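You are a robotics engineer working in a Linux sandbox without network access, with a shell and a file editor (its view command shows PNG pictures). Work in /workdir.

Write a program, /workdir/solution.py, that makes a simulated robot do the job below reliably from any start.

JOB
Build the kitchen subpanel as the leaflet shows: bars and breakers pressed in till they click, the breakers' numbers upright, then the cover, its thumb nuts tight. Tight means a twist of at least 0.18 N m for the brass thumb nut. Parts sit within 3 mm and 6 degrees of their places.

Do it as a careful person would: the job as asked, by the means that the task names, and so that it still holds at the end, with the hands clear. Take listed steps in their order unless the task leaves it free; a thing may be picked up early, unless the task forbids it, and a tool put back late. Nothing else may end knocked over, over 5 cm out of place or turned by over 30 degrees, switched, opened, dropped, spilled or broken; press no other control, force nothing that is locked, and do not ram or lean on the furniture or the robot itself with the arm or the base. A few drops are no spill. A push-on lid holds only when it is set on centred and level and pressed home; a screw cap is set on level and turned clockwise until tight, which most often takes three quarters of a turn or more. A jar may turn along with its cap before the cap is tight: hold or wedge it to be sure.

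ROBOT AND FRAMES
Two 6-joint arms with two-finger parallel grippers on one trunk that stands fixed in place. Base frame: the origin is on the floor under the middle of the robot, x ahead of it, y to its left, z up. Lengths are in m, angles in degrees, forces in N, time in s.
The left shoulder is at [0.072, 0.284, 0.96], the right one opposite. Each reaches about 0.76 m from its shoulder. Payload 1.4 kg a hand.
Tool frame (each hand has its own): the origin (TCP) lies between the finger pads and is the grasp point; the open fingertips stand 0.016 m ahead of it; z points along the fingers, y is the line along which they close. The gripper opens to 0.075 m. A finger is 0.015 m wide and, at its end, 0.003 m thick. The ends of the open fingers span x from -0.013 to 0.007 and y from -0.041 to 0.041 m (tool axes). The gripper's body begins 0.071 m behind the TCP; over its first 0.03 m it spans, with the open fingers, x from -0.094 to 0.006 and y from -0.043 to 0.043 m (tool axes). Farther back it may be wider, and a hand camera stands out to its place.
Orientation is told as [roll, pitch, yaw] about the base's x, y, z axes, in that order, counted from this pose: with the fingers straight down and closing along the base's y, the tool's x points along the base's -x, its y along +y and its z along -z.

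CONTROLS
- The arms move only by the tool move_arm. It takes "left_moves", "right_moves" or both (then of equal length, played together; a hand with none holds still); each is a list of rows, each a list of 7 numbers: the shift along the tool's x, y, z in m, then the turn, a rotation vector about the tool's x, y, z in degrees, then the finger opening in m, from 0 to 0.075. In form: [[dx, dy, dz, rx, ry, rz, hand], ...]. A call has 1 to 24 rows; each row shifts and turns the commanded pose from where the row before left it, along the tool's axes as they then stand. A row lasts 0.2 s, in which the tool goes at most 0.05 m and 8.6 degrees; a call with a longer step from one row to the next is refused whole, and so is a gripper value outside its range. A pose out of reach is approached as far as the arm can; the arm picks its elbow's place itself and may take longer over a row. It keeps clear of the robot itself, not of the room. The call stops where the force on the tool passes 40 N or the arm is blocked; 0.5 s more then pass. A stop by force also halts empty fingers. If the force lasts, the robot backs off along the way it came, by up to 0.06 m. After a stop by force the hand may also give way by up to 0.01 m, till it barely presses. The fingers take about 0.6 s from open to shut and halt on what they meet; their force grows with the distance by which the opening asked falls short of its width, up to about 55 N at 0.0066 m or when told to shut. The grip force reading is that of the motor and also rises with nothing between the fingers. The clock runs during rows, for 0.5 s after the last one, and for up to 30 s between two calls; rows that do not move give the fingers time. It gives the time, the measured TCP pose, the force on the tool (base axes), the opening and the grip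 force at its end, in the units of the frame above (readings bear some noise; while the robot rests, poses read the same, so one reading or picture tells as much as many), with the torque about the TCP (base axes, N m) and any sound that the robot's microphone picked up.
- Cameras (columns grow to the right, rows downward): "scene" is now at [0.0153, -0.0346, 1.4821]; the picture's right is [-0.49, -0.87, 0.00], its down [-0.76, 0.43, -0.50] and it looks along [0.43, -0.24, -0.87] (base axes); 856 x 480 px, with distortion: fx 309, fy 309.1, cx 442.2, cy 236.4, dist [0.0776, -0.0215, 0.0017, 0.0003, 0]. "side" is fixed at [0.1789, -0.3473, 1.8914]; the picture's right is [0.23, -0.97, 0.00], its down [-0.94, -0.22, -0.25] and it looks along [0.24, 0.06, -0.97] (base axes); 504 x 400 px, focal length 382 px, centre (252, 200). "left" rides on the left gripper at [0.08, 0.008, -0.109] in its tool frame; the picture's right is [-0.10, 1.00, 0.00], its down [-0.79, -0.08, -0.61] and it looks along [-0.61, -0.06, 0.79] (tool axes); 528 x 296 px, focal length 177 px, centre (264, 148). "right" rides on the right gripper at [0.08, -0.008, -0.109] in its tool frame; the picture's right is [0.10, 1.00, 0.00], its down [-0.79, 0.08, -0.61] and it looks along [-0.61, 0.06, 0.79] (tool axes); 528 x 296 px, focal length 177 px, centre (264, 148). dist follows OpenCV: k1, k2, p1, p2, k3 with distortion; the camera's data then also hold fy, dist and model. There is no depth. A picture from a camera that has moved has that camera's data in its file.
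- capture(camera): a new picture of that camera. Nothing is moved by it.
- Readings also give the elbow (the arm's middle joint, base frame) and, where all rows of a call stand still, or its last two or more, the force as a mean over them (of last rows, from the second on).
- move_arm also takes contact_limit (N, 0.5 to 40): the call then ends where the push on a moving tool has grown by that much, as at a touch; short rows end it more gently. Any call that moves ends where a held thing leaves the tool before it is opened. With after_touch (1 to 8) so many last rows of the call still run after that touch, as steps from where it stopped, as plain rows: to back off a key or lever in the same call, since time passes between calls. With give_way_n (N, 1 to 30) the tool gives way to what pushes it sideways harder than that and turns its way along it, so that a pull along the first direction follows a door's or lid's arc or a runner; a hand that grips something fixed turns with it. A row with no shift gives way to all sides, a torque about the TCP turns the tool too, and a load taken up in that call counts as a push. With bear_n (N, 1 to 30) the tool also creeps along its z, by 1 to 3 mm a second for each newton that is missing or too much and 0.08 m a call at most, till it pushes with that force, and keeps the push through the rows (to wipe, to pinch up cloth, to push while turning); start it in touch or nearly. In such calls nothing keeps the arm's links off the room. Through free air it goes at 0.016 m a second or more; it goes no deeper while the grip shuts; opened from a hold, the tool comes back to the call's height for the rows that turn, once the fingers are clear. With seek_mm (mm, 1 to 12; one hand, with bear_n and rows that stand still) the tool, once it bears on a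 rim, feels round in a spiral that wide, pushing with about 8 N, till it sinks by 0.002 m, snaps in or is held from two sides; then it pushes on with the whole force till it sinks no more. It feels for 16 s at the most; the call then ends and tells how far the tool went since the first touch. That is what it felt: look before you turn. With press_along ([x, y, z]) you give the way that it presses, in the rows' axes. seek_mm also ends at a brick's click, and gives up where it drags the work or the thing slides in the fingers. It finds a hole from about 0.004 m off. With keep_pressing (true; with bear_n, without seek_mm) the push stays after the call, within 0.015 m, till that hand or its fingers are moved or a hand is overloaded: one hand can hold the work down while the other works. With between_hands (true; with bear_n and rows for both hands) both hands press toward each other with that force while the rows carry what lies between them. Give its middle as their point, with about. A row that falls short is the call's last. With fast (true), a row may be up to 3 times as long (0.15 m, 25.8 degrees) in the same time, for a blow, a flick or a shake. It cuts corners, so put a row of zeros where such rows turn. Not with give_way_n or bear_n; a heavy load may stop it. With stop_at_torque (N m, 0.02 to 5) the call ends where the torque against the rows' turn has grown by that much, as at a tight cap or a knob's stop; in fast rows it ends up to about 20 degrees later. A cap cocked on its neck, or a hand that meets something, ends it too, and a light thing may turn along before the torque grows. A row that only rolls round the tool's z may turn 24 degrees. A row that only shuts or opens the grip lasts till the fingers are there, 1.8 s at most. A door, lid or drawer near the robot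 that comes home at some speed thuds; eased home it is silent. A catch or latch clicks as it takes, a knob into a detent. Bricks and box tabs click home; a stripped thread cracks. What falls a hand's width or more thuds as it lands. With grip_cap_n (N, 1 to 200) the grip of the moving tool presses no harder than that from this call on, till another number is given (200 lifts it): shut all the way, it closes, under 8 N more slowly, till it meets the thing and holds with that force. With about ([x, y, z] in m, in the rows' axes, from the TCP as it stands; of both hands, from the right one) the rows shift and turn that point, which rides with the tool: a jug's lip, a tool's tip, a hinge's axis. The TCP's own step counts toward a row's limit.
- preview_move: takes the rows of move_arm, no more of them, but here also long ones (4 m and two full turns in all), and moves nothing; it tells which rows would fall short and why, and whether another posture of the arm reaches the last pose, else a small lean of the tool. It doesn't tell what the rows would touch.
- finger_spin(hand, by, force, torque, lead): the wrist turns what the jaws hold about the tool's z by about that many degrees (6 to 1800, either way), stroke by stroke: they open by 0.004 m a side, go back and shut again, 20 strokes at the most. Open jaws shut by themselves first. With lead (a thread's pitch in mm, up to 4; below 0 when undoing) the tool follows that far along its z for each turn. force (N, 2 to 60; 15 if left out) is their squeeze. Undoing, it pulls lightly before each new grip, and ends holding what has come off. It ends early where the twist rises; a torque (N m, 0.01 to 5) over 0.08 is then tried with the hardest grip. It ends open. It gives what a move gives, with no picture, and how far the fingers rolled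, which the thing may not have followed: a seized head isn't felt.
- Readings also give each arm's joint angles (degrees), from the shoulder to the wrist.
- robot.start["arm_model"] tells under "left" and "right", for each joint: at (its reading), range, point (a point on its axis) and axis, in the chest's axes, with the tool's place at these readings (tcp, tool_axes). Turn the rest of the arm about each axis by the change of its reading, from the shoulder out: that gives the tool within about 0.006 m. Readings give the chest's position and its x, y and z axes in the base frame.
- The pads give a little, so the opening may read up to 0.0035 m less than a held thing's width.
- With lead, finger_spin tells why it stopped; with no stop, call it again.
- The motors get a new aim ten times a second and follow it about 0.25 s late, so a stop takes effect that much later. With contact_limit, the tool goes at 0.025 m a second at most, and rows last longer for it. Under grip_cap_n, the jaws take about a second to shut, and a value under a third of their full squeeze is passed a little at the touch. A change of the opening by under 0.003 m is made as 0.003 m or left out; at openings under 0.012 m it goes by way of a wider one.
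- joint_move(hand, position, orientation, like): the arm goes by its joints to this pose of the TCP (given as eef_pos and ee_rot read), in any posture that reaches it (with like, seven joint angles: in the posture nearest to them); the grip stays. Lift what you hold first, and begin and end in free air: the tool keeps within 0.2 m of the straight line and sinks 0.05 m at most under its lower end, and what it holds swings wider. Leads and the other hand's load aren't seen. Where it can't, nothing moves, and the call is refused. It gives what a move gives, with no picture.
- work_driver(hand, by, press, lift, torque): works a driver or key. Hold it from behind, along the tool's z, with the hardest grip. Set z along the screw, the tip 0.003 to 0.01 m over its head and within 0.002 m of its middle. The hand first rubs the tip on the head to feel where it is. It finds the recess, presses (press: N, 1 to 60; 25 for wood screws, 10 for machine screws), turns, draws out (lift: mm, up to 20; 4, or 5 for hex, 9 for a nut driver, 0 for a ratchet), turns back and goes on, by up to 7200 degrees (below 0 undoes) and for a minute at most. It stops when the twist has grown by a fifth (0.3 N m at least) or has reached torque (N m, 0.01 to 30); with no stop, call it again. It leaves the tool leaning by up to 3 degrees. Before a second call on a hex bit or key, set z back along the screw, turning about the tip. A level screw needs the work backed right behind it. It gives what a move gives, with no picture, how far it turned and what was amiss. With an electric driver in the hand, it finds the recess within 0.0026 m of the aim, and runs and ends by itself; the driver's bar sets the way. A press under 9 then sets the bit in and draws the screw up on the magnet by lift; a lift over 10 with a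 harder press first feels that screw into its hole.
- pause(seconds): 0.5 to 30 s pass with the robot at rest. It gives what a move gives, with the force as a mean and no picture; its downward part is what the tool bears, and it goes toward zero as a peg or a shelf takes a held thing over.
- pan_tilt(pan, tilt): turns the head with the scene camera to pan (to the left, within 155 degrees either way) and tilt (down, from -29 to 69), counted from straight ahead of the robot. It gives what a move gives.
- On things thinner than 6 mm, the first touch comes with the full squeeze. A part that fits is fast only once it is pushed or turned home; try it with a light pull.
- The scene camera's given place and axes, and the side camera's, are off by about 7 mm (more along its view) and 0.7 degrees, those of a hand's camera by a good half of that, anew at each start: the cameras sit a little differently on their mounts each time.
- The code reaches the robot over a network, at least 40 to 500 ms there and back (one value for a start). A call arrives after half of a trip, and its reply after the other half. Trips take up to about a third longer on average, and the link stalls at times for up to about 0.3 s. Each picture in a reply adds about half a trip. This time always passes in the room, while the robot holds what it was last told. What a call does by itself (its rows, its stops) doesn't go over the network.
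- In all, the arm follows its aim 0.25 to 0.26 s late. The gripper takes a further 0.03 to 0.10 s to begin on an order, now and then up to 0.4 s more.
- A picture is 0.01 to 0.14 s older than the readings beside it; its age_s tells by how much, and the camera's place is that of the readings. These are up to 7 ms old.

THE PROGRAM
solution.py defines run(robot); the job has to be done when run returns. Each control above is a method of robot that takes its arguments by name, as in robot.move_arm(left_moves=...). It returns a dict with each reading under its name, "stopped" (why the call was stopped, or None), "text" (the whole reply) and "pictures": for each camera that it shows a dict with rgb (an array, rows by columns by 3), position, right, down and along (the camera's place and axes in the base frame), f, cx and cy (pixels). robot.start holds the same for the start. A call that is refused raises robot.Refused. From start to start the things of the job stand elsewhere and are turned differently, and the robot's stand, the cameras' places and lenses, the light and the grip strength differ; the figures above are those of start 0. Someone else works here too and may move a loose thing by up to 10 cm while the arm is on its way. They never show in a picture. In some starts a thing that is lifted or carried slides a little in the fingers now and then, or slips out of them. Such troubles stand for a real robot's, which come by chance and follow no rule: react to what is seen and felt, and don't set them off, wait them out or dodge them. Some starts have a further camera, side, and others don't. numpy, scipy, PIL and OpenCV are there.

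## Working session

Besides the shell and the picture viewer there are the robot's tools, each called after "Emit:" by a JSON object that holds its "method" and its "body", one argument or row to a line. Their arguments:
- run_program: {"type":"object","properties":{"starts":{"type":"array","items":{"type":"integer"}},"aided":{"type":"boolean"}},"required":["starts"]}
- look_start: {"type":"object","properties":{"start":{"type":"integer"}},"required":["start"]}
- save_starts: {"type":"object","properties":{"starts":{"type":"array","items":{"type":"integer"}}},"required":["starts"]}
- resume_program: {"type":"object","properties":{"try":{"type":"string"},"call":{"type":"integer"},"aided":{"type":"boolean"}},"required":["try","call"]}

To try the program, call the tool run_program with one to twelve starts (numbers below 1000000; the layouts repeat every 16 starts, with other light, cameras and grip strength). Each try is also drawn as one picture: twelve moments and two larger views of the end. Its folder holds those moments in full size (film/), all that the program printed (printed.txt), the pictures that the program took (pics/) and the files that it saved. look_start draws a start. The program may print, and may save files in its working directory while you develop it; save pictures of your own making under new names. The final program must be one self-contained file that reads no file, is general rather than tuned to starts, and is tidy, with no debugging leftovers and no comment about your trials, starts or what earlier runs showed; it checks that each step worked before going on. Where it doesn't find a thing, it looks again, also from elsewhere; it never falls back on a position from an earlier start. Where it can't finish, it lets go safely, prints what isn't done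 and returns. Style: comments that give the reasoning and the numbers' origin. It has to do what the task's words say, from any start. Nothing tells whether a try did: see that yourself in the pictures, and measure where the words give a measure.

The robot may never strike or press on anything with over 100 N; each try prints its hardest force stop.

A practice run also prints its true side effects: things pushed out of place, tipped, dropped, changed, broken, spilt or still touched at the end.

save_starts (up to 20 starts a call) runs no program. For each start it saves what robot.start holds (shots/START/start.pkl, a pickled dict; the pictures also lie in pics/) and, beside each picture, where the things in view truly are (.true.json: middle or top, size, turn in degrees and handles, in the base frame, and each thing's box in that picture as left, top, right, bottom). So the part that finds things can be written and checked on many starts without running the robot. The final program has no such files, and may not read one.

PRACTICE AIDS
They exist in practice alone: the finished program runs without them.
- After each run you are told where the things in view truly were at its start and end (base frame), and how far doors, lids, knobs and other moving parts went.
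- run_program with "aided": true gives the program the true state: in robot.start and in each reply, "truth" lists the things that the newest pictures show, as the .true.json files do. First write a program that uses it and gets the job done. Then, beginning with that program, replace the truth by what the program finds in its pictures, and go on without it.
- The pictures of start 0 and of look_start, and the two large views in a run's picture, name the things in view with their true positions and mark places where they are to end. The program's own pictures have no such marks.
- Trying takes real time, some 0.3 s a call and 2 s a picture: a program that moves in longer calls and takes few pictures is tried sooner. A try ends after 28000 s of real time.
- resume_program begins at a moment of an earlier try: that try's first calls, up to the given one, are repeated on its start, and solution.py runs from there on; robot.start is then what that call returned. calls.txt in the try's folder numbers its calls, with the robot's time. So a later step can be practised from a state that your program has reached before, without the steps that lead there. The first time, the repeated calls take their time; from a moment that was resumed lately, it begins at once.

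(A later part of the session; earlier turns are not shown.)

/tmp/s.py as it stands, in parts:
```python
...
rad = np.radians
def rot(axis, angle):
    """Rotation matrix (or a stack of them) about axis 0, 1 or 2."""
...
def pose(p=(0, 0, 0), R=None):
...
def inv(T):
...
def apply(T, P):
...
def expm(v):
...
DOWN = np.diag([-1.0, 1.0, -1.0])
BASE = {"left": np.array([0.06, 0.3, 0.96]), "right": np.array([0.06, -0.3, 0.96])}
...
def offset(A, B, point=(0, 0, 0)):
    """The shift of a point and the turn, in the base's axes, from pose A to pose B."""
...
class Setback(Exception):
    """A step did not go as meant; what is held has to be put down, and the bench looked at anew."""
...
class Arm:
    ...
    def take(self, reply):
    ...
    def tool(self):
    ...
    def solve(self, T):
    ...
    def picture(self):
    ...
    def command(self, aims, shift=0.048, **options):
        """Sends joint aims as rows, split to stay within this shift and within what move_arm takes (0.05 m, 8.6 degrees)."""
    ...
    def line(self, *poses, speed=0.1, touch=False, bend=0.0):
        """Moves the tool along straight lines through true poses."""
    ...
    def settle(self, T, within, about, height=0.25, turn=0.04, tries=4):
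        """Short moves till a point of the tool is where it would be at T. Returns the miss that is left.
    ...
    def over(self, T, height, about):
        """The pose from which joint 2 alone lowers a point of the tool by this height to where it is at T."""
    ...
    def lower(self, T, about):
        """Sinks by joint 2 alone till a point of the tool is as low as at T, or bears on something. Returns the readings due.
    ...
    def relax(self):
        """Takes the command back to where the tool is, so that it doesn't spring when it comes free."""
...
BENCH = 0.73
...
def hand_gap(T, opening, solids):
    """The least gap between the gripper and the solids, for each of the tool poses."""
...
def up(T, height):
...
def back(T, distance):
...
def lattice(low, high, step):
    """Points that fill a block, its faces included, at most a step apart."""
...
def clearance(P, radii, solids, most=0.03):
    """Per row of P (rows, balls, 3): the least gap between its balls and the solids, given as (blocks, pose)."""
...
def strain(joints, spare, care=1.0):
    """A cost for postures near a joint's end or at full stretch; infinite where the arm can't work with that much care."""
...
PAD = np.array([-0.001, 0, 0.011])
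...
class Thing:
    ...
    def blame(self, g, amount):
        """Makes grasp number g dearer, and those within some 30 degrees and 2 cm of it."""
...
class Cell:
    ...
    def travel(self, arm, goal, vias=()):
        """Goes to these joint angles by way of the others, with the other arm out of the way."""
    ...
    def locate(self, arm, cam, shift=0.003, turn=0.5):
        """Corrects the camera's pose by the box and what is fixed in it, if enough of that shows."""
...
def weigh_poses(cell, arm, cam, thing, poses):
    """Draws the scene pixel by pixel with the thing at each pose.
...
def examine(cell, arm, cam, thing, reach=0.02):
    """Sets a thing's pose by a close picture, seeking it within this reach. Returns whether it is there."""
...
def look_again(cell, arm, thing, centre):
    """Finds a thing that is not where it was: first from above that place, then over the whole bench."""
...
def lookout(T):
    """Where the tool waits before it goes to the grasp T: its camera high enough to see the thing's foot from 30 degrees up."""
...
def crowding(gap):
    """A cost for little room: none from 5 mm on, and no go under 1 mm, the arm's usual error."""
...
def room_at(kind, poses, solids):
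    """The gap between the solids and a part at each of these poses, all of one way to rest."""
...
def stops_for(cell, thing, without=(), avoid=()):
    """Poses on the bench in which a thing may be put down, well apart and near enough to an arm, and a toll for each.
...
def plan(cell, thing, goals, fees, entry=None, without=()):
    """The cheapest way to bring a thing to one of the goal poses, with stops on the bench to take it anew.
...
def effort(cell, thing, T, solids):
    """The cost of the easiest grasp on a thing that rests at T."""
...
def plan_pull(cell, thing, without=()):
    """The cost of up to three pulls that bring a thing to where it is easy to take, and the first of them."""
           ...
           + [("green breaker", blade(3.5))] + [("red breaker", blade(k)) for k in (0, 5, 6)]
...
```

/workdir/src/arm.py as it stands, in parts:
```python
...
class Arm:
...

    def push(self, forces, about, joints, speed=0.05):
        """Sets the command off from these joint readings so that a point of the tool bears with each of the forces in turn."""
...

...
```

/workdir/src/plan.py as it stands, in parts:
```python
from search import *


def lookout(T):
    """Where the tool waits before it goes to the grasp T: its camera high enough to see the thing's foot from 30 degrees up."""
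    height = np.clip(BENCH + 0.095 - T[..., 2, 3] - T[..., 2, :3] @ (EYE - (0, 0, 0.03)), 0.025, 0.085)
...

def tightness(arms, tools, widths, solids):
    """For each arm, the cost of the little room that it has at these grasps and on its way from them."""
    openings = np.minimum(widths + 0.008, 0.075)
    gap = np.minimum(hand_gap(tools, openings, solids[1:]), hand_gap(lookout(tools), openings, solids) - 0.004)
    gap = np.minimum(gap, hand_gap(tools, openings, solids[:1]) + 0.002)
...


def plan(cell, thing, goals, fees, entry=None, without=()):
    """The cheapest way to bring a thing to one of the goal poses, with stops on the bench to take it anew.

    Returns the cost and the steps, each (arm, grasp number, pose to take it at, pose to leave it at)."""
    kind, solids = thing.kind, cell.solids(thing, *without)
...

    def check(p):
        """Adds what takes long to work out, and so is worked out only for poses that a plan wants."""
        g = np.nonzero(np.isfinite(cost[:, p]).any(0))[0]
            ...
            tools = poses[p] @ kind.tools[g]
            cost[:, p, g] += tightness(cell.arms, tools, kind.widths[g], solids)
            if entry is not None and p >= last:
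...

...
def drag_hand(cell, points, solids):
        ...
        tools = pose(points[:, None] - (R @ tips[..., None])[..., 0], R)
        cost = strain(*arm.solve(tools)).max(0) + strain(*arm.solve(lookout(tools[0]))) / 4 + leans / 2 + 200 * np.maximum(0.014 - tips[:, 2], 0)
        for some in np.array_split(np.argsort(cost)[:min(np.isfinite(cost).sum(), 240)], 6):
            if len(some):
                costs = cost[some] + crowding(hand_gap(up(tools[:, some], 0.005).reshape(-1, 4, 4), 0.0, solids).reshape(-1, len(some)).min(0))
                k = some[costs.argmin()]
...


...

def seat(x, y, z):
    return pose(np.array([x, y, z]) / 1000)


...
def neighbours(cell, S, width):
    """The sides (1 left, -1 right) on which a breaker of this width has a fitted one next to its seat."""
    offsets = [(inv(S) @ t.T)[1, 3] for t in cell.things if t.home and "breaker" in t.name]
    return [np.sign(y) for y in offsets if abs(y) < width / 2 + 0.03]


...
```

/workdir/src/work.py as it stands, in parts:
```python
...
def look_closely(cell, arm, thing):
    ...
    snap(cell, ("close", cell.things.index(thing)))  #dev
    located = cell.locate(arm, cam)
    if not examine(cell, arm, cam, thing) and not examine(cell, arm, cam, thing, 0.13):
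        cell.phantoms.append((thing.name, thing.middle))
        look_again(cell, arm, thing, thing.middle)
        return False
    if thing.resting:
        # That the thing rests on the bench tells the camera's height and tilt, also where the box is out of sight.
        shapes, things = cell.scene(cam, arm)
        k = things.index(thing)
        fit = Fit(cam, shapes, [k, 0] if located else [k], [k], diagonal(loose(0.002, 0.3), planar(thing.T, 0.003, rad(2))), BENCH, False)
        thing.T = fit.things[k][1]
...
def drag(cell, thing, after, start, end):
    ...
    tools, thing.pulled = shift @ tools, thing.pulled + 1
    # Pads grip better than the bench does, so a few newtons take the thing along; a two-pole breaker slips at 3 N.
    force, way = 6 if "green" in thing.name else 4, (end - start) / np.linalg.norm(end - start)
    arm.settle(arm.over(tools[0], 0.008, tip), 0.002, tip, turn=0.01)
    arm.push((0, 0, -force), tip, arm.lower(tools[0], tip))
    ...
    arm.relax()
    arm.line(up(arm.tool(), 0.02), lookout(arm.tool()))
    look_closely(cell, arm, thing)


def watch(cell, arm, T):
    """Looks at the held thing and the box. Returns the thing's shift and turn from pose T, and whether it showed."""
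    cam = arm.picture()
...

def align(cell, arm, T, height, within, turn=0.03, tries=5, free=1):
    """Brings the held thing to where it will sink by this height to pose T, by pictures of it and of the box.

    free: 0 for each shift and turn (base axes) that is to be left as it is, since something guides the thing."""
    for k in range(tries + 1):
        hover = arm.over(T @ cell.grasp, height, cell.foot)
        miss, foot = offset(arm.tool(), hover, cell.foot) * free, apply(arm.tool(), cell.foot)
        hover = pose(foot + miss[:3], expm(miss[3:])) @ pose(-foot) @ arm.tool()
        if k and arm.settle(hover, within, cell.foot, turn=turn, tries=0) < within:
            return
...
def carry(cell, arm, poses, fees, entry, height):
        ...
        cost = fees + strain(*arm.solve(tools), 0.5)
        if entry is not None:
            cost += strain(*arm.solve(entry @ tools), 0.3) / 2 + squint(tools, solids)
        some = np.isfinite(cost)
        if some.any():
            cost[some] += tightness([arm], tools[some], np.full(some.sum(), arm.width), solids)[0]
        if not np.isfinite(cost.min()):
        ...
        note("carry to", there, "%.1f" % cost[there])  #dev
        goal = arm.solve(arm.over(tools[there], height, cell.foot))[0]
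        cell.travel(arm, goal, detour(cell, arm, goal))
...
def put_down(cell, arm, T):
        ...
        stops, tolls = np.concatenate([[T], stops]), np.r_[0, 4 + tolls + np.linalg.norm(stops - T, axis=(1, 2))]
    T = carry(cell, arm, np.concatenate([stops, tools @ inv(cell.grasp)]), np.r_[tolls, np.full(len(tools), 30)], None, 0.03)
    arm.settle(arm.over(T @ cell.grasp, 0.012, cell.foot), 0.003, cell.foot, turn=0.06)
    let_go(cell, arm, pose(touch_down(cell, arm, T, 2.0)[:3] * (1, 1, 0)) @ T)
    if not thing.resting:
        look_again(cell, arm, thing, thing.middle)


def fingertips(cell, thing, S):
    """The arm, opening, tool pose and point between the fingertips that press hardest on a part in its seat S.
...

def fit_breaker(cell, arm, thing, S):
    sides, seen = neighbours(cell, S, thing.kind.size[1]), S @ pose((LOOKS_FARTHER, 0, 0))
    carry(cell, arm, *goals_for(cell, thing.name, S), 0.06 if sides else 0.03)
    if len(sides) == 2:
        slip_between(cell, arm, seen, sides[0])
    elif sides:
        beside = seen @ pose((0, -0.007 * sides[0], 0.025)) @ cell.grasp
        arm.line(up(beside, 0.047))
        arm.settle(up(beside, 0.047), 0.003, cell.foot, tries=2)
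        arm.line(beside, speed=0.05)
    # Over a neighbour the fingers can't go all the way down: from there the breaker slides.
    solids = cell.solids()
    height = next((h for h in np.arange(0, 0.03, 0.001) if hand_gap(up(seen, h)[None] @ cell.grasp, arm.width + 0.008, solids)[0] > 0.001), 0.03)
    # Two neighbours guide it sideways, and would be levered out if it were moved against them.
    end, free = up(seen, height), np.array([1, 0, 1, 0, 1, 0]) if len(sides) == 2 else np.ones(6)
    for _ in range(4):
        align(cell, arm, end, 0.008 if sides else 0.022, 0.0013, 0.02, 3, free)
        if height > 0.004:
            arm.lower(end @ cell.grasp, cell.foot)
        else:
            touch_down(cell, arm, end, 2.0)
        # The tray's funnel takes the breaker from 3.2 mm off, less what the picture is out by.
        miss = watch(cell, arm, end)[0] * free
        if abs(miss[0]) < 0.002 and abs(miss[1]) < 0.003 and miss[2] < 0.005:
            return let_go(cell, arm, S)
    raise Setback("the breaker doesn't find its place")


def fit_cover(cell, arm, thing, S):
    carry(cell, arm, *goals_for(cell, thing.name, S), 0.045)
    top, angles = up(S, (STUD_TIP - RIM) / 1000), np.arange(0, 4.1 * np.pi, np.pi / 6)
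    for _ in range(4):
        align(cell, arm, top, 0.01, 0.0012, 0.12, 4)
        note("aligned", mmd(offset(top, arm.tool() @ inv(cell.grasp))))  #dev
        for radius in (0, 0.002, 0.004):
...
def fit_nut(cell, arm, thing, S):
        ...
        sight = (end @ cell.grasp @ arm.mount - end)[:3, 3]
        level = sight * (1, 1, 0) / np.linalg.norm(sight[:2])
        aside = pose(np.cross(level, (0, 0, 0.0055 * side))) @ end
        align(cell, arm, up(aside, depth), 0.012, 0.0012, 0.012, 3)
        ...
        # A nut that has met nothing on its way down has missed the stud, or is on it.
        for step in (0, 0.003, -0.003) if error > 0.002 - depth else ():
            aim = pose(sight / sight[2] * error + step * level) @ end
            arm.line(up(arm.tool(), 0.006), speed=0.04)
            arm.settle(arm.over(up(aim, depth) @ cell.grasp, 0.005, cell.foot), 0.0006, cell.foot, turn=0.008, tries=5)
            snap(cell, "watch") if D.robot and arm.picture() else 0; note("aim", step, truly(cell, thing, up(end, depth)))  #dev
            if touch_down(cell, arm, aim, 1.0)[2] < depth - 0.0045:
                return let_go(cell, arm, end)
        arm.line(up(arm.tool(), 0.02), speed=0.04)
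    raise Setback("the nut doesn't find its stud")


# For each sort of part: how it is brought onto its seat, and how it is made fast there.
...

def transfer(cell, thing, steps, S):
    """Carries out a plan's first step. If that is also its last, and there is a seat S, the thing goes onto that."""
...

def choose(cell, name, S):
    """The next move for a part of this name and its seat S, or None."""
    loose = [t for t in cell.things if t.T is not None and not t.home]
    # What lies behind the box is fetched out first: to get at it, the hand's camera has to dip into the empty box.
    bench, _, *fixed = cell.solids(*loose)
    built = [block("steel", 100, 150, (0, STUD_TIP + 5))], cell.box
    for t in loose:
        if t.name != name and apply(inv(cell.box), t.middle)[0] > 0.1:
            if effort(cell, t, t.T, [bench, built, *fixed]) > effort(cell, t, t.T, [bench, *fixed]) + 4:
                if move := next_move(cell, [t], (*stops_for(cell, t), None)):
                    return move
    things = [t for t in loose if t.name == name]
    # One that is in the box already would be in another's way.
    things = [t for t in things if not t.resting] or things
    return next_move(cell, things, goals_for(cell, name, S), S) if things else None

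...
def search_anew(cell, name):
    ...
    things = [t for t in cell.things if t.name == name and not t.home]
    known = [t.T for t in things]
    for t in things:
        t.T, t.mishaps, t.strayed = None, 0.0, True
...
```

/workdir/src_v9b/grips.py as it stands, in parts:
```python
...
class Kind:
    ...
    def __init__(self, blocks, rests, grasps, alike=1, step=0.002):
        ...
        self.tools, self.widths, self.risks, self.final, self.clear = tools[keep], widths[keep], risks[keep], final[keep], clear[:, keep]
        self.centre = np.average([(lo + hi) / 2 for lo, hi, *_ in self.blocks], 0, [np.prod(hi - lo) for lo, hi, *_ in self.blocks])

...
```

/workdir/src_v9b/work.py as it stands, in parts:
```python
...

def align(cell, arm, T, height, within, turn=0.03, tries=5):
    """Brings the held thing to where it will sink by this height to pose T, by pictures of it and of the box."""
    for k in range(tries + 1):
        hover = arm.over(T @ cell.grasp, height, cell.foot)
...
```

```bash
cd /workdir; cp -r src src_v10; cat ed.py; cat > e43.py <<'E'
from ed import *
# ---- plan: margins for stops, masks for goals, rake
sub('plan','''def tightness(arms, tools, widths, solids):
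    """For each arm, the cost of the little room that it has at these grasps and on its way from them."""''',
'''def tightness(arms, tools, widths, solids, spare=0.0):
    """For each arm, the cost of the little room that it has at these grasps and on its way from them, with so much to spare."""''')
sub('plan','gap = np.minimum(hand_gap(tools, openings, solids[1:]), hand_gap(lookout(tools), openings, solids) - 0.004)',
'gap = np.minimum(hand_gap(tools, openings, solids[1:]), hand_gap(lookout(tools), openings, solids) - 0.004) - spare')
sub('plan','''def plan(cell, thing, goals, fees, entry=None, without=()):
    """The cheapest way to bring a thing to one of the goal poses, with stops on the bench to take it anew.

''','''def plan(cell, thing, goals, fees, entry=None, allowed=None, without=()):
    """The cheapest way to bring a thing to one of the goal poses, with stops on the bench to take it anew.

    entry: the move back from a goal to where a part that is fitted comes from. allowed: by arm, goal and grasp, which will do.
''')
sub('plan','''    if entry is not None:
        usable[last:] = kind.final
''','''    if entry is not None or allowed is not None:
        usable[last:] = kind.final if allowed is None else allowed.any(0)
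''')
sub('plan','''
    def check(p):''','''    if allowed is not None:
        cost[:, last:][~allowed] = np.inf

    def check(p):''')
sub('plan','cost[:, p, g] += tightness(cell.arms, tools, kind.widths[g], solids)','cost[:, p, g] += tightness(cell.arms, tools, kind.widths[g], solids, SWING * (first <= p < last))')
sub('plan','''from search import *
''','''from search import *

# Setting a thing down, the hand swings in by this much over its last 12 mm.
SWING = 0.004
''')
sub('plan','''        cost = strain(*arm.solve(tools)).max(0) + strain(*arm.solve(lookout(tools[0]))) / 4 + leans / 2 + 200 * np.maximum(0.014 - tips[:, 2], 0)
''','''        cost = strain(*arm.solve(tools)).max(0) + strain(*arm.solve(lookout(tools[0]))) / 4 + leans / 2 + 200 * np.maximum(0.014 - tips[:, 2], 0)
        # With the camera's side down, the fingers touch with a smooth edge.
        cost += 6 * np.maximum(-R[:, 2, 0] - 0.25, 0)
''')
sub('plan','''def seat(x, y, z):''','''def rakings(cell, thing, rake, grasps, arms, without=()):
    """Ways to push a thing out from behind the box with the free end of another part, held by one of these grasps.

    Each is (cost, arm, number of the grasp, the rake's poses along the stroke); the best come first."""
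    solids, rng, middle, found = cell.solids(thing, rake, *without), np.random.default_rng(0), apply(inv(cell.box), thing.middle), []
    outline, corners = apply(thing.T, thing.kind.outline), rake.kind.outline
    # Behind the box the way leads along its wall, and from beside it towards the robot.
    for goal in ((0.15, 0.24), (0.15, -0.24)) if abs(middle[1]) < 0.2 else ((middle[0] - 0.1, middle[1]),):
        shift = (apply(cell.box, (*goal, 0)) - thing.middle) * (1, 1, 0)
        way = shift / np.linalg.norm(shift)
        if room_at(thing.kind, pose(np.outer((0.5, 0.75, 1), shift)) @ thing.T, solids).min() < 0.002:
            continue
        # The rake comes down 12 mm clear of the thing, and passes 4 mm over the bench.
        behind = ((thing.middle - outline) @ way).max() + 0.012
        path = np.linspace(thing.middle - (behind + 0.012) * way, thing.middle + shift - behind * way, 7) * (1, 1, 0) + (0, 0, BENCH + 0.004)
        for arm in arms:
            yaws, leans, rolls = rad(rng.uniform((-45, 15, -110), (45, 75, 110), (15000, 3)).T)
            g = rng.integers(len(grasps), size=len(yaws))
            R = rot(2, np.arctan2(*(path.mean(0) - BASE[arm.hand])[1::-1]) + yaws) @ rot(1, -leans) @ rot(2, rolls) @ DOWN @ inv(grasps)[g, :3, :3]
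            # What pushes is the rake's lowest 8 mm.
            P = corners @ R.transpose(0, 2, 1)
            low = P[..., 2:] < P[..., 2:].min(1, keepdims=True) + 0.008
            poses = pose(path[:, None] - np.c_[((P * low).sum(1) / low.sum(1))[:, :2], P[..., 2].min(1)], R)
            tools = poses @ grasps[g]
            cost = strain(*arm.solve(tools[[0, -1]])).max(0) + 5 * np.linalg.norm(shift)
            cost[clearance(apply(poses[0], corners), np.zeros(len(corners)), [(thing.kind.blocks, thing.T)]) < 0.006] = np.inf
            for k in range(len(path)):
                some = np.nonzero(cost < 6)[0]
                if len(some):
                    gap = np.minimum(hand_gap(tools[k, some], 0.025, solids), clearance(apply(poses[k, some], corners), np.zeros(len(corners)), solids[1:]))
                    cost[some] += crowding(gap / 3) / 3
            found += [(cost[k], arm, g[k], poses[:, k]) for k in np.argsort(cost)[:min((cost < 6).sum(), 200)]]
    return sorted(found, key=lambda option: option[0])


def plan_raking(cell, thing, without=()):
    """The part with which to rake a thing out, and the steps that bring it there; or None."""
    rakes = [t for t in cell.things if t.T is not None and not t.home and t is not thing and t.name.endswith(("bar", "breaker"))]
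    for rake in sorted(rakes, key=lambda t: -t.kind.size.max() - ("bar" in t.name))[:3]:
        kind = rake.kind
        far = np.nonzero(kind.final & (np.linalg.norm(apply(kind.tools, PAD[None])[:, 0] - kind.middle, axis=1) > 0.21 * kind.size.max()))[0]
        options = list({(arm, g): (cost, arm, g, way) for cost, arm, g, way in rakings(cell, thing, rake, kind.tools[far], cell.arms, without)[::-1]}.values())
        if options:
            allowed = np.zeros((2, len(options), len(kind.tools)), bool)
            for k, (_, arm, g, _) in enumerate(options):
                allowed[cell.arms.index(arm), k, far[g]] = True
            steps = plan(cell, rake, np.array([option[3][0] for option in options]), np.array([option[0] for option in options]), None, allowed, without)[1]
            if steps:
                return rake, steps
    return None


def seat(x, y, z):''')
sub('plan','''    """The sides (1 left, -1 right) on which a breaker of this width has a fitted one next to its seat."""''',
'''    """The sides (1 left, -1 right) on which a breaker of this width has a fitted one next to its seat, the nearer arm's first."""''')
sub('plan','return [np.sign(y) for y in offsets if abs(y) < width / 2 + 0.03]','return sorted((np.sign(y) for y in offsets if abs(y) < width / 2 + 0.03), reverse=bool(S[1, 3] > 0))')
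sub('grips','''        self.centre =''','''        self.outline = np.unique(np.concatenate([lattice(lo, hi, 0.015) for lo, hi, *_ in self.blocks]).round(3), axis=0)
        self.centre =''')
# ---- arm
sub('arm','''    def push(self, forces''','''    def towards(self, T, about, free):
        """The tool's pose after those shifts of a point and turns (base axes) towards pose T for which free is 1."""
        miss, point = offset(self.tool(), T, about) * free, apply(self.tool(), about)
        return pose(point + miss[:3], expm(miss[3:])) @ pose(-point) @ self.tool()

    def slide(self, poses, about, free):
        """Moves on in touch through the poses. Each step adds all that is missing to the command, which makes up for rubbing."""
        for T in poses:
            aim = self.aim + self.solve(self.towards(T, about, free))[0] - self.joints()
            self.command([self.aim, aim], 0.004)
            self.aim = aim

    def push(self, forces''')
# ---- work
sub('work','''    located = cell.locate(arm, cam)
    if not examine''','''    located = cell.locate(arm, cam)
    if weigh_poses(cell, arm, cam, thing, [thing.T])[1][0] < 400:
        # It is hidden from here: the hand looks from above, and comes back.
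        joints = arm.joints()
        note("hidden")  #dev
        look_again(cell, arm, thing, thing.middle)
        cell.travel(arm, joints)
        cell.locate(arm, arm.picture())
        return thing.T is not None
    if not examine''')
sub('work','''    # Pads grip better than the bench does, so a few newtons take the thing along; a two-pole breaker slips at 3 N.
    force, way = 6 if "green" in thing.name else 4, (end - start) / np.linalg.norm(end - start)
''','''    # Pads grip a little better than the bench does, so a push of a few times its weight takes the thing along.
    force = {"ground bar": 7, "green breaker": 5}.get(thing.name, 3) + min(thing.pulled, 4)
    way = (end - start) / np.linalg.norm(end - start)
''')
sub('work','''    arm.line(up(arm.tool(), 0.02), lookout(arm.tool()))
    look_closely(cell, arm, thing)
''','''    arm.line(up(arm.tool(), 0.02), lookout(arm.tool()))
    cam = arm.picture()
    cell.locate(arm, cam)
    if not examine(cell, arm, cam, thing, 0.05):
        look_again(cell, arm, thing, (start + end) / 2)
''')
sub('work','''def align(cell, arm, T, height, within, turn=0.03, tries=5, free=1):
    """Brings the held thing to where it will sink by this height to pose T, by pictures of it and of the box.

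    free: 0 for each shift and turn (base axes) that is to be left as it is, since something guides the thing."""
''','''def align(cell, arm, T, height, within, turn=0.03, tries=5):
    """Brings the held thing to where it will sink by this height to pose T, by pictures of it and of the box."""
''')
sub('work','''        miss, foot = offset(arm.tool(), hover, cell.foot) * free, apply(arm.tool(), cell.foot)
        hover = pose(foot + miss[:3], expm(miss[3:])) @ pose(-foot) @ arm.tool()
''','')
sub('work','np.full(some.sum(), arm.width), solids)[0]','np.full(some.sum(), arm.width), solids, SWING * (entry is None))[0]')
sub('work','goal = arm.solve(arm.over(tools[there], height, cell.foot))[0]','goal = arm.solve(up(tools[there], height) if entry is None else arm.over(tools[there], height, cell.foot))[0]')
cut('work','''    T = carry(cell, arm, np.concatenate([stops, tools @ inv''','''    if not thing.resting:
        look_again''','''    stops, tolls = np.concatenate([stops, tools @ inv(cell.grasp)]), np.r_[tolls, np.full(len(tools), 30)]
    for _ in range(3):
        T = carry(cell, arm, stops, tolls, None, 0.03)
        arm.settle(arm.over(T @ cell.grasp, 0.012, cell.foot), 0.003, cell.foot, turn=0.06)
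        miss = touch_down(cell, arm, T, 2.0)
        if miss[2] < 0.012:
            break
        # Something is in the way there.
        tolls = tolls + 20 * (np.linalg.norm((stops - T)[:, :3, 3], axis=1) < 0.06)
    let_go(cell, arm, pose(miss[:3] * (1, 1, 0)) @ T)
''')
sub('work','''def fingertips(cell''','''def sweep(cell, arm, rake, thing):
    """Pushes a thing that the fingers can't reach with the part that they hold, and puts that back."""
    for stage in ("over", "down"):
        options = rakings(cell, thing, rake, cell.grasp[None], [arm])
        if not options:
            raise Setback("the grasp doesn't suit the stroke")
        way = options[0][3]
        note("rake", stage, "%.1f" % options[0][0], fmt(apply(inv(cell.box), thing.middle) * 1e3, 0), fmt((way[-1] - way[0])[:2, 3] * 1e3, 0))  #dev
        cell.travel(arm, arm.solve(up(way[0] @ cell.grasp, 0.05 if stage == "over" else 0.025))[0])
        watch(cell, arm, way[0])
    tools, tip = way @ cell.grasp, apply(inv(cell.grasp), rake.kind.outline[(rake.kind.outline @ way[0, 2, :3]).argmin()])
    arm.settle(arm.over(tools[0], 0.016, tip), 0.002, tip, turn=0.02)
    arm.lower(tools[0], tip)
    note("rake down", mmd(offset(tools[0], arm.tool(), tip)))  #dev
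    for T in tools[2::2]:
        arm.line(T, speed=0.05)
        note("raked", mmd(offset(T, arm.tool(), tip)))  #dev
    thing.T = pose((way[-1] - way[0])[:3, 3]) @ thing.T
    arm.line(up(arm.tool(), 0.03))
    watch(cell, arm, way[-1])
    try:
        put_down(cell, arm, cell.origin)
    finally:
        thing.T, thing.strayed = None, True
    look_again(cell, arm, thing, way[-3, :3, 3])


def fingertips(cell''')
cut('work','''def fit_breaker(cell''','''def fit_cover(''','''def fit_breaker(cell, arm, thing, S):
    sides, seen = neighbours(cell, S, thing.kind.size[1]), S @ pose((LOOKS_FARTHER, 0, 0))
    carry(cell, arm, *goals_for(cell, thing.name, S), 0.06 if sides else 0.03)
    if len(sides) == 2:
        slip_between(cell, arm, seen, sides[0])
        watch(cell, arm, seen)
    elif sides:
        beside = seen @ pose((0, -0.007 * sides[0], 0.025)) @ cell.grasp
        arm.line(up(beside, 0.047))
        arm.settle(up(beside, 0.047), 0.003, cell.foot, tries=2)
        arm.line(beside, speed=0.05)
    # Over a neighbour the fingers can't go all the way down: from there the breaker slides.
    solids = cell.solids()
    height = next((h for h in np.arange(0, 0.03, 0.001) if hand_gap(up(seen, h)[None] @ cell.grasp, arm.width + 0.008, solids)[0] > 0.001), 0.03)
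    # Two neighbours guide it sideways, and would be levered out if it were moved against them.
    end, free = up(seen, height), np.array([1, 0, 1, 0, 1, 0]) if len(sides) == 2 else np.ones(6)
    for k in range(4):
        if len(sides) == 2:
            arm.slide([up(end, h) @ cell.grasp for h in (0.02,) * bool(k) + (0.014, 0.008, 0.004, 0)], cell.foot, free)
        else:
            align(cell, arm, end, 0.008 if sides else 0.022, 0.0013, 0.02, 3)
            if height > 0.004:
                arm.lower(end @ cell.grasp, cell.foot)
            else:
                touch_down(cell, arm, end, 2.0)
        # The tray's funnel takes the breaker from 3.2 mm off, less what the picture is out by.
        miss = watch(cell, arm, end)[0] * free
        if abs(miss[0]) < 0.002 + 0.0005 * k and abs(miss[1]) < 0.003 and miss[2] < 0.005:
            arm.relax()
            return let_go(cell, arm, S)
    raise Setback("the breaker doesn't find its place")


''')
sub('work','''        level = sight * (1, 1, 0) / np.linalg.norm(sight[:2])
''','''        level, rise = sight * (1, 1, 0) / np.linalg.norm(sight[:2]), sight[2] / np.linalg.norm(sight)
''')
sub('work','''        for step in (0, 0.003, -0.003) if error > 0.002 - depth else ():
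            aim = pose(sight / sight[2] * error + step * level) @ end
''','''        for step in (0, 0.0025, -0.0025) if error > 0.002 - depth else ():
            # The touch is good to half of what the picture is, so it tells little where the sight is low.
            aim = pose((error * rise * np.sqrt(1 - rise ** 2) / (rise ** 2 + 0.25) + step) * level + (0, 0, error)) @ end
''')
sub('work','''            if touch_down(cell, arm, aim, 1.0)[2] < depth - 0.0045:
                return let_go(cell, arm, end)
''','''            if touch_down(cell, arm, aim, 1.0)[2] < depth - 0.0045:
                # It may also have slipped down beside the stud, 16 mm off.
                if np.linalg.norm(watch(cell, arm, end)[0][:2]) < 0.008:
                    return let_go(cell, arm, end)
                break
''')
cut('work','''def transfer(cell''','''def choose(cell''','''def transfer(cell, thing, steps, finish):
    """Carries out a plan's first step. If that is also its last, the held thing goes to the function finish, if there is one."""
    note("plan", thing.name, desc(thing, steps))  #dev
    arm, g, thing.T, goal = steps[0]
    try:
        if take(cell, arm, thing, g):
            if len(steps) > 1 or finish is None:
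                put_down(cell, arm, goal)
            else:
                finish(cell, arm, thing)
    except Setback:
        thing.blame(g, 1.5)
        raise


def next_move(cell, things, goals, finish=None, spared=()):
    """The move that best helps one of the things towards the goal poses, as a function to call; None if there is none."""
    cost, steps, thing = min(((*plan(cell, t, *goals), t) for t in things), key=lambda option: option[0])
    hardship = effort(cell, thing, thing.T, cell.solids(thing)) if steps else np.inf
    note("next", thing.name, "%.1f %.1f" % (cost, hardship))  #dev
    far = [t for t in things if not steps and t.resting and apply(inv(cell.box), t.middle)[0] > 0.1]
    # A thing that is hard to grasp where it lies is first pulled to a better place, or raked there.
    for t in things if not steps else [thing] if hardship > 4 else []:
        cost, pull = plan_pull(cell, t) if t.resting and t.name != "cover" else (np.inf, None)
        note("pull", t.name, "%.1f" % cost, t.pulled)  #dev
        if t in far and behind(cell, t) and cost + t.pulled > 7 and (raking := plan_raking(cell, t)):
            return functools.partial(transfer, cell, *raking, functools.partial(sweep, thing=t))
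        if cost + t.pulled < hardship:
            return functools.partial(drag, cell, t, *pull)
    if steps:
        return functools.partial(transfer, cell, thing, steps, finish)
    # Where none of that works, it is hemmed in: that neighbour goes whose absence, with that of the nearer ones, frees it.
    for t in things if len(spared) < 2 else ():
        others = [o for o in cell.things if o.T is not None and not o.home and o is not t and o not in spared and o.name != "cover"]
        others = sorted(others, key=lambda o: np.linalg.norm(o.middle - t.middle))[:5]
        for k, other in enumerate(others):
            gone = others[:k + 1]
            if plan(cell, t, *goals, without=gone)[1] or behind(cell, t) and plan_raking(cell, t, gone) or t.resting and plan_pull(cell, t, gone)[1]:
                move = next_move(cell, [other], (*stops_for(cell, other, avoid=[(t.middle, 0.2), (other.middle, 0.1)]), None), spared=(*spared, t))
                if move:
                    return move
    for t in far:
        if raking := plan_raking(cell, t):
            return functools.partial(transfer, cell, *raking, functools.partial(sweep, thing=t))
    return None


''')
sub('work','''    # What lies behind the box is fetched out first: to get at it, the hand's camera has to dip into the empty box.
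''','''    # What lies behind the box is fetched out first: that takes the room in the empty box, or a bar as a rake.
''')
sub('work','''        if t.name != name and apply(inv(cell.box), t.middle)[0] > 0.1:
            if effort(cell, t, t.T, [bench, built, *fixed]) > effort(cell, t, t.T, [bench, *fixed]) + 4:
                if move := next_move(cell, [t], (*stops_for(cell, t), None)):
                    return move
''','''        if t.name != name and behind(cell, t) and effort(cell, t, t.T, [bench, built, *fixed]) > 4:
            if move := next_move(cell, [t], (*stops_for(cell, t), None)):
                return move
''')
sub('work','return next_move(cell, things, goals_for(cell, name, S), S) if things else None','return next_move(cell, things, goals_for(cell, name, S), functools.partial(METHODS[name.split()[-1]][0], S=S)) if things else None')
sub('plan','''def rakings(cell''','''def behind(cell, thing):
    """Whether a thing lies on the bench behind the box, or by one of its far corners."""
    x, y, _ = apply(inv(cell.box), thing.middle)
    return thing.resting and x > 0.1 and abs(y) < 0.2


def rakings(cell''')
sub('plan','if abs(middle[1]) < 0.2 else','if behind(cell, thing) else')
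sub('work','''    known = [t.T for t in things]
''','''    known, cell.phantoms = [t.T for t in things], []
''')
E
python e43.py; cat > tplan2.py <<'E'
from tplan import *
work.note=lambda *a,**k:print("  ",*a)
for s in sys.argv[1:]:
    C=load(s);name,S=LEAFLET[0];S=C.box@S
    for it in range(10):
        t0=time.time();m=choose(C,name,S)
        if m is None: print(s,'NONE');break
        u=m.args[1];print(s,'%.0fs'%(time.time()-t0),m.func.__name__,u.name,restof(u.kind,u.T),fmt(apply(inv(C.box),u.middle)[:2]*1e3,0),desc(u,m.args[2]) if m.func is transfer else fmt((m.args[4]-m.args[3])[:2]*1e3,0),flush=True)
        if m.func is drag: u.T=m.args[2];u.pulled+=1
        elif len(m.args[2])>1 or m.args[3] is None: u.T=m.args[2][0][3]
        elif m.args[3].func is sweep:
            t=m.args[3].keywords['thing'];arm,g=m.args[2][0][:2];t0=time.time();o=rakings(C,t,u,u.kind.tools[g][None],[arm]);print('   stroke %.1f'%o[0][0],fmt((o[0][3][-1]-o[0][3][0])[:2,3]*1e3,0),'%.0fs'%(time.time()-t0))
            t.T=pose((o[0][3][-1]-o[0][3][0])[:3,3]*(1-.012/np.linalg.norm((o[0][3][-1]-o[0][3][0])[:3,3])))@t.T
        else: break
E
(python tplan2.py 3 9 > o1 2>&1 &  python tplan2.py 8 11 > o2 2>&1; wait); cat o1 o2
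```

```text
def sub(f,a,b,n=1):
    f='/workdir/src/%s.py'%f;s=open(f).read();assert s.count(a)>=1,(f,a);open(f,'w').write(s.replace(a,b) if n==0 else s.replace(a,b,n))
def cut(f,a,b,new):
    f='/workdir/src/%s.py'%f;s=open(f).read();i=s.index(a);j=s.index(b,i) if b else len(s);open(f,'w').write(s[:i]+new+s[j:])
   next neutral bar inf inf
   pull neutral bar inf 0
Traceback (most recent call last):
  File "/workdir/tplan2.py", line 6, in <module>
    t0=time.time();m=choose(C,name,S)
                     ~~~~~~^^^^^^^^^^
  File "/workdir/src/work.py", line 624, in choose
    if move := next_move(cell, [t], (*stops_for(cell, t), None)):
               ~~~~~~~~~^^^^^^^^^^^^^^^^^^^^^^^^^^^^^^^^^^^^^^^^
  File "/workdir/src/work.py", line 594, in next_move
    if t in far and behind(cell, t) and cost + t.pulled > 7 and (raking := plan_raking(cell, t)):
                                                                           ~~~~~~~~~~~^^^^^^^^^
  File "/workdir/src/plan.py", line 285, in plan_raking
    options = list({(arm, g): (cost, arm, g, way) for cost, arm, g, way in rakings(cell, thing, rake, kind.tools[far], cell.arms, without)[::-1]}.values())
                                                                           ~~~~~~~^^^^^^^^^^^^^^^^^^^^^^^^^^^^^^^^^^^^^^^^^^^^^^^^^^^^^^^^
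  File "/workdir/src/plan.py", line 251, in rakings
    for goal in ((0.15, 0.24), (0.15, -0.24)) if behind(cell, thing) else ((middle[0] - 0.1, middle[1]),):
                                                 ^^^^^^
UnboundLocalError: cannot access local variable 'behind' where it is not associated with a value
   next neutral bar inf inf
   pull neutral bar inf 0
Traceback (most recent call last):
  File "/workdir/tplan2.py", line 6, in <module>
    t0=time.time();m=choose(C,name,S)
                     ~~~~~~^^^^^^^^^^
  File "/workdir/src/work.py", line 624, in choose
    if move := next_move(cell, [t], (*stops_for(cell, t), None)):
               ~~~~~~~~~^^^^^^^^^^^^^^^^^^^^^^^^^^^^^^^^^^^^^^^^
  File "/workdir/src/work.py", line 594, in next_move
    if t in far and behind(cell, t) and cost + t.pulled > 7 and (raking := plan_raking(cell, t)):
                                                                           ~~~~~~~~~~~^^^^^^^^^
  File "/workdir/src/plan.py", line 285, in plan_raking
    options = list({(arm, g): (cost, arm, g, way) for cost, arm, g, way in rakings(cell, thing, rake, kind.tools[far], cell.arms, without)[::-1]}.values())
                                                                           ~~~~~~~^^^^^^^^^^^^^^^^^^^^^^^^^^^^^^^^^^^^^^^^^^^^^^^^^^^^^^^^
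  File "/workdir/src/plan.py", line 251, in rakings
    for goal in ((0.15, 0.24), (0.15, -0.24)) if behind(cell, thing) else ((middle[0] - 0.1, middle[1]),):
                                                 ^^^^^^
UnboundLocalError: cannot access local variable 'behind' where it is not associated with a value
```

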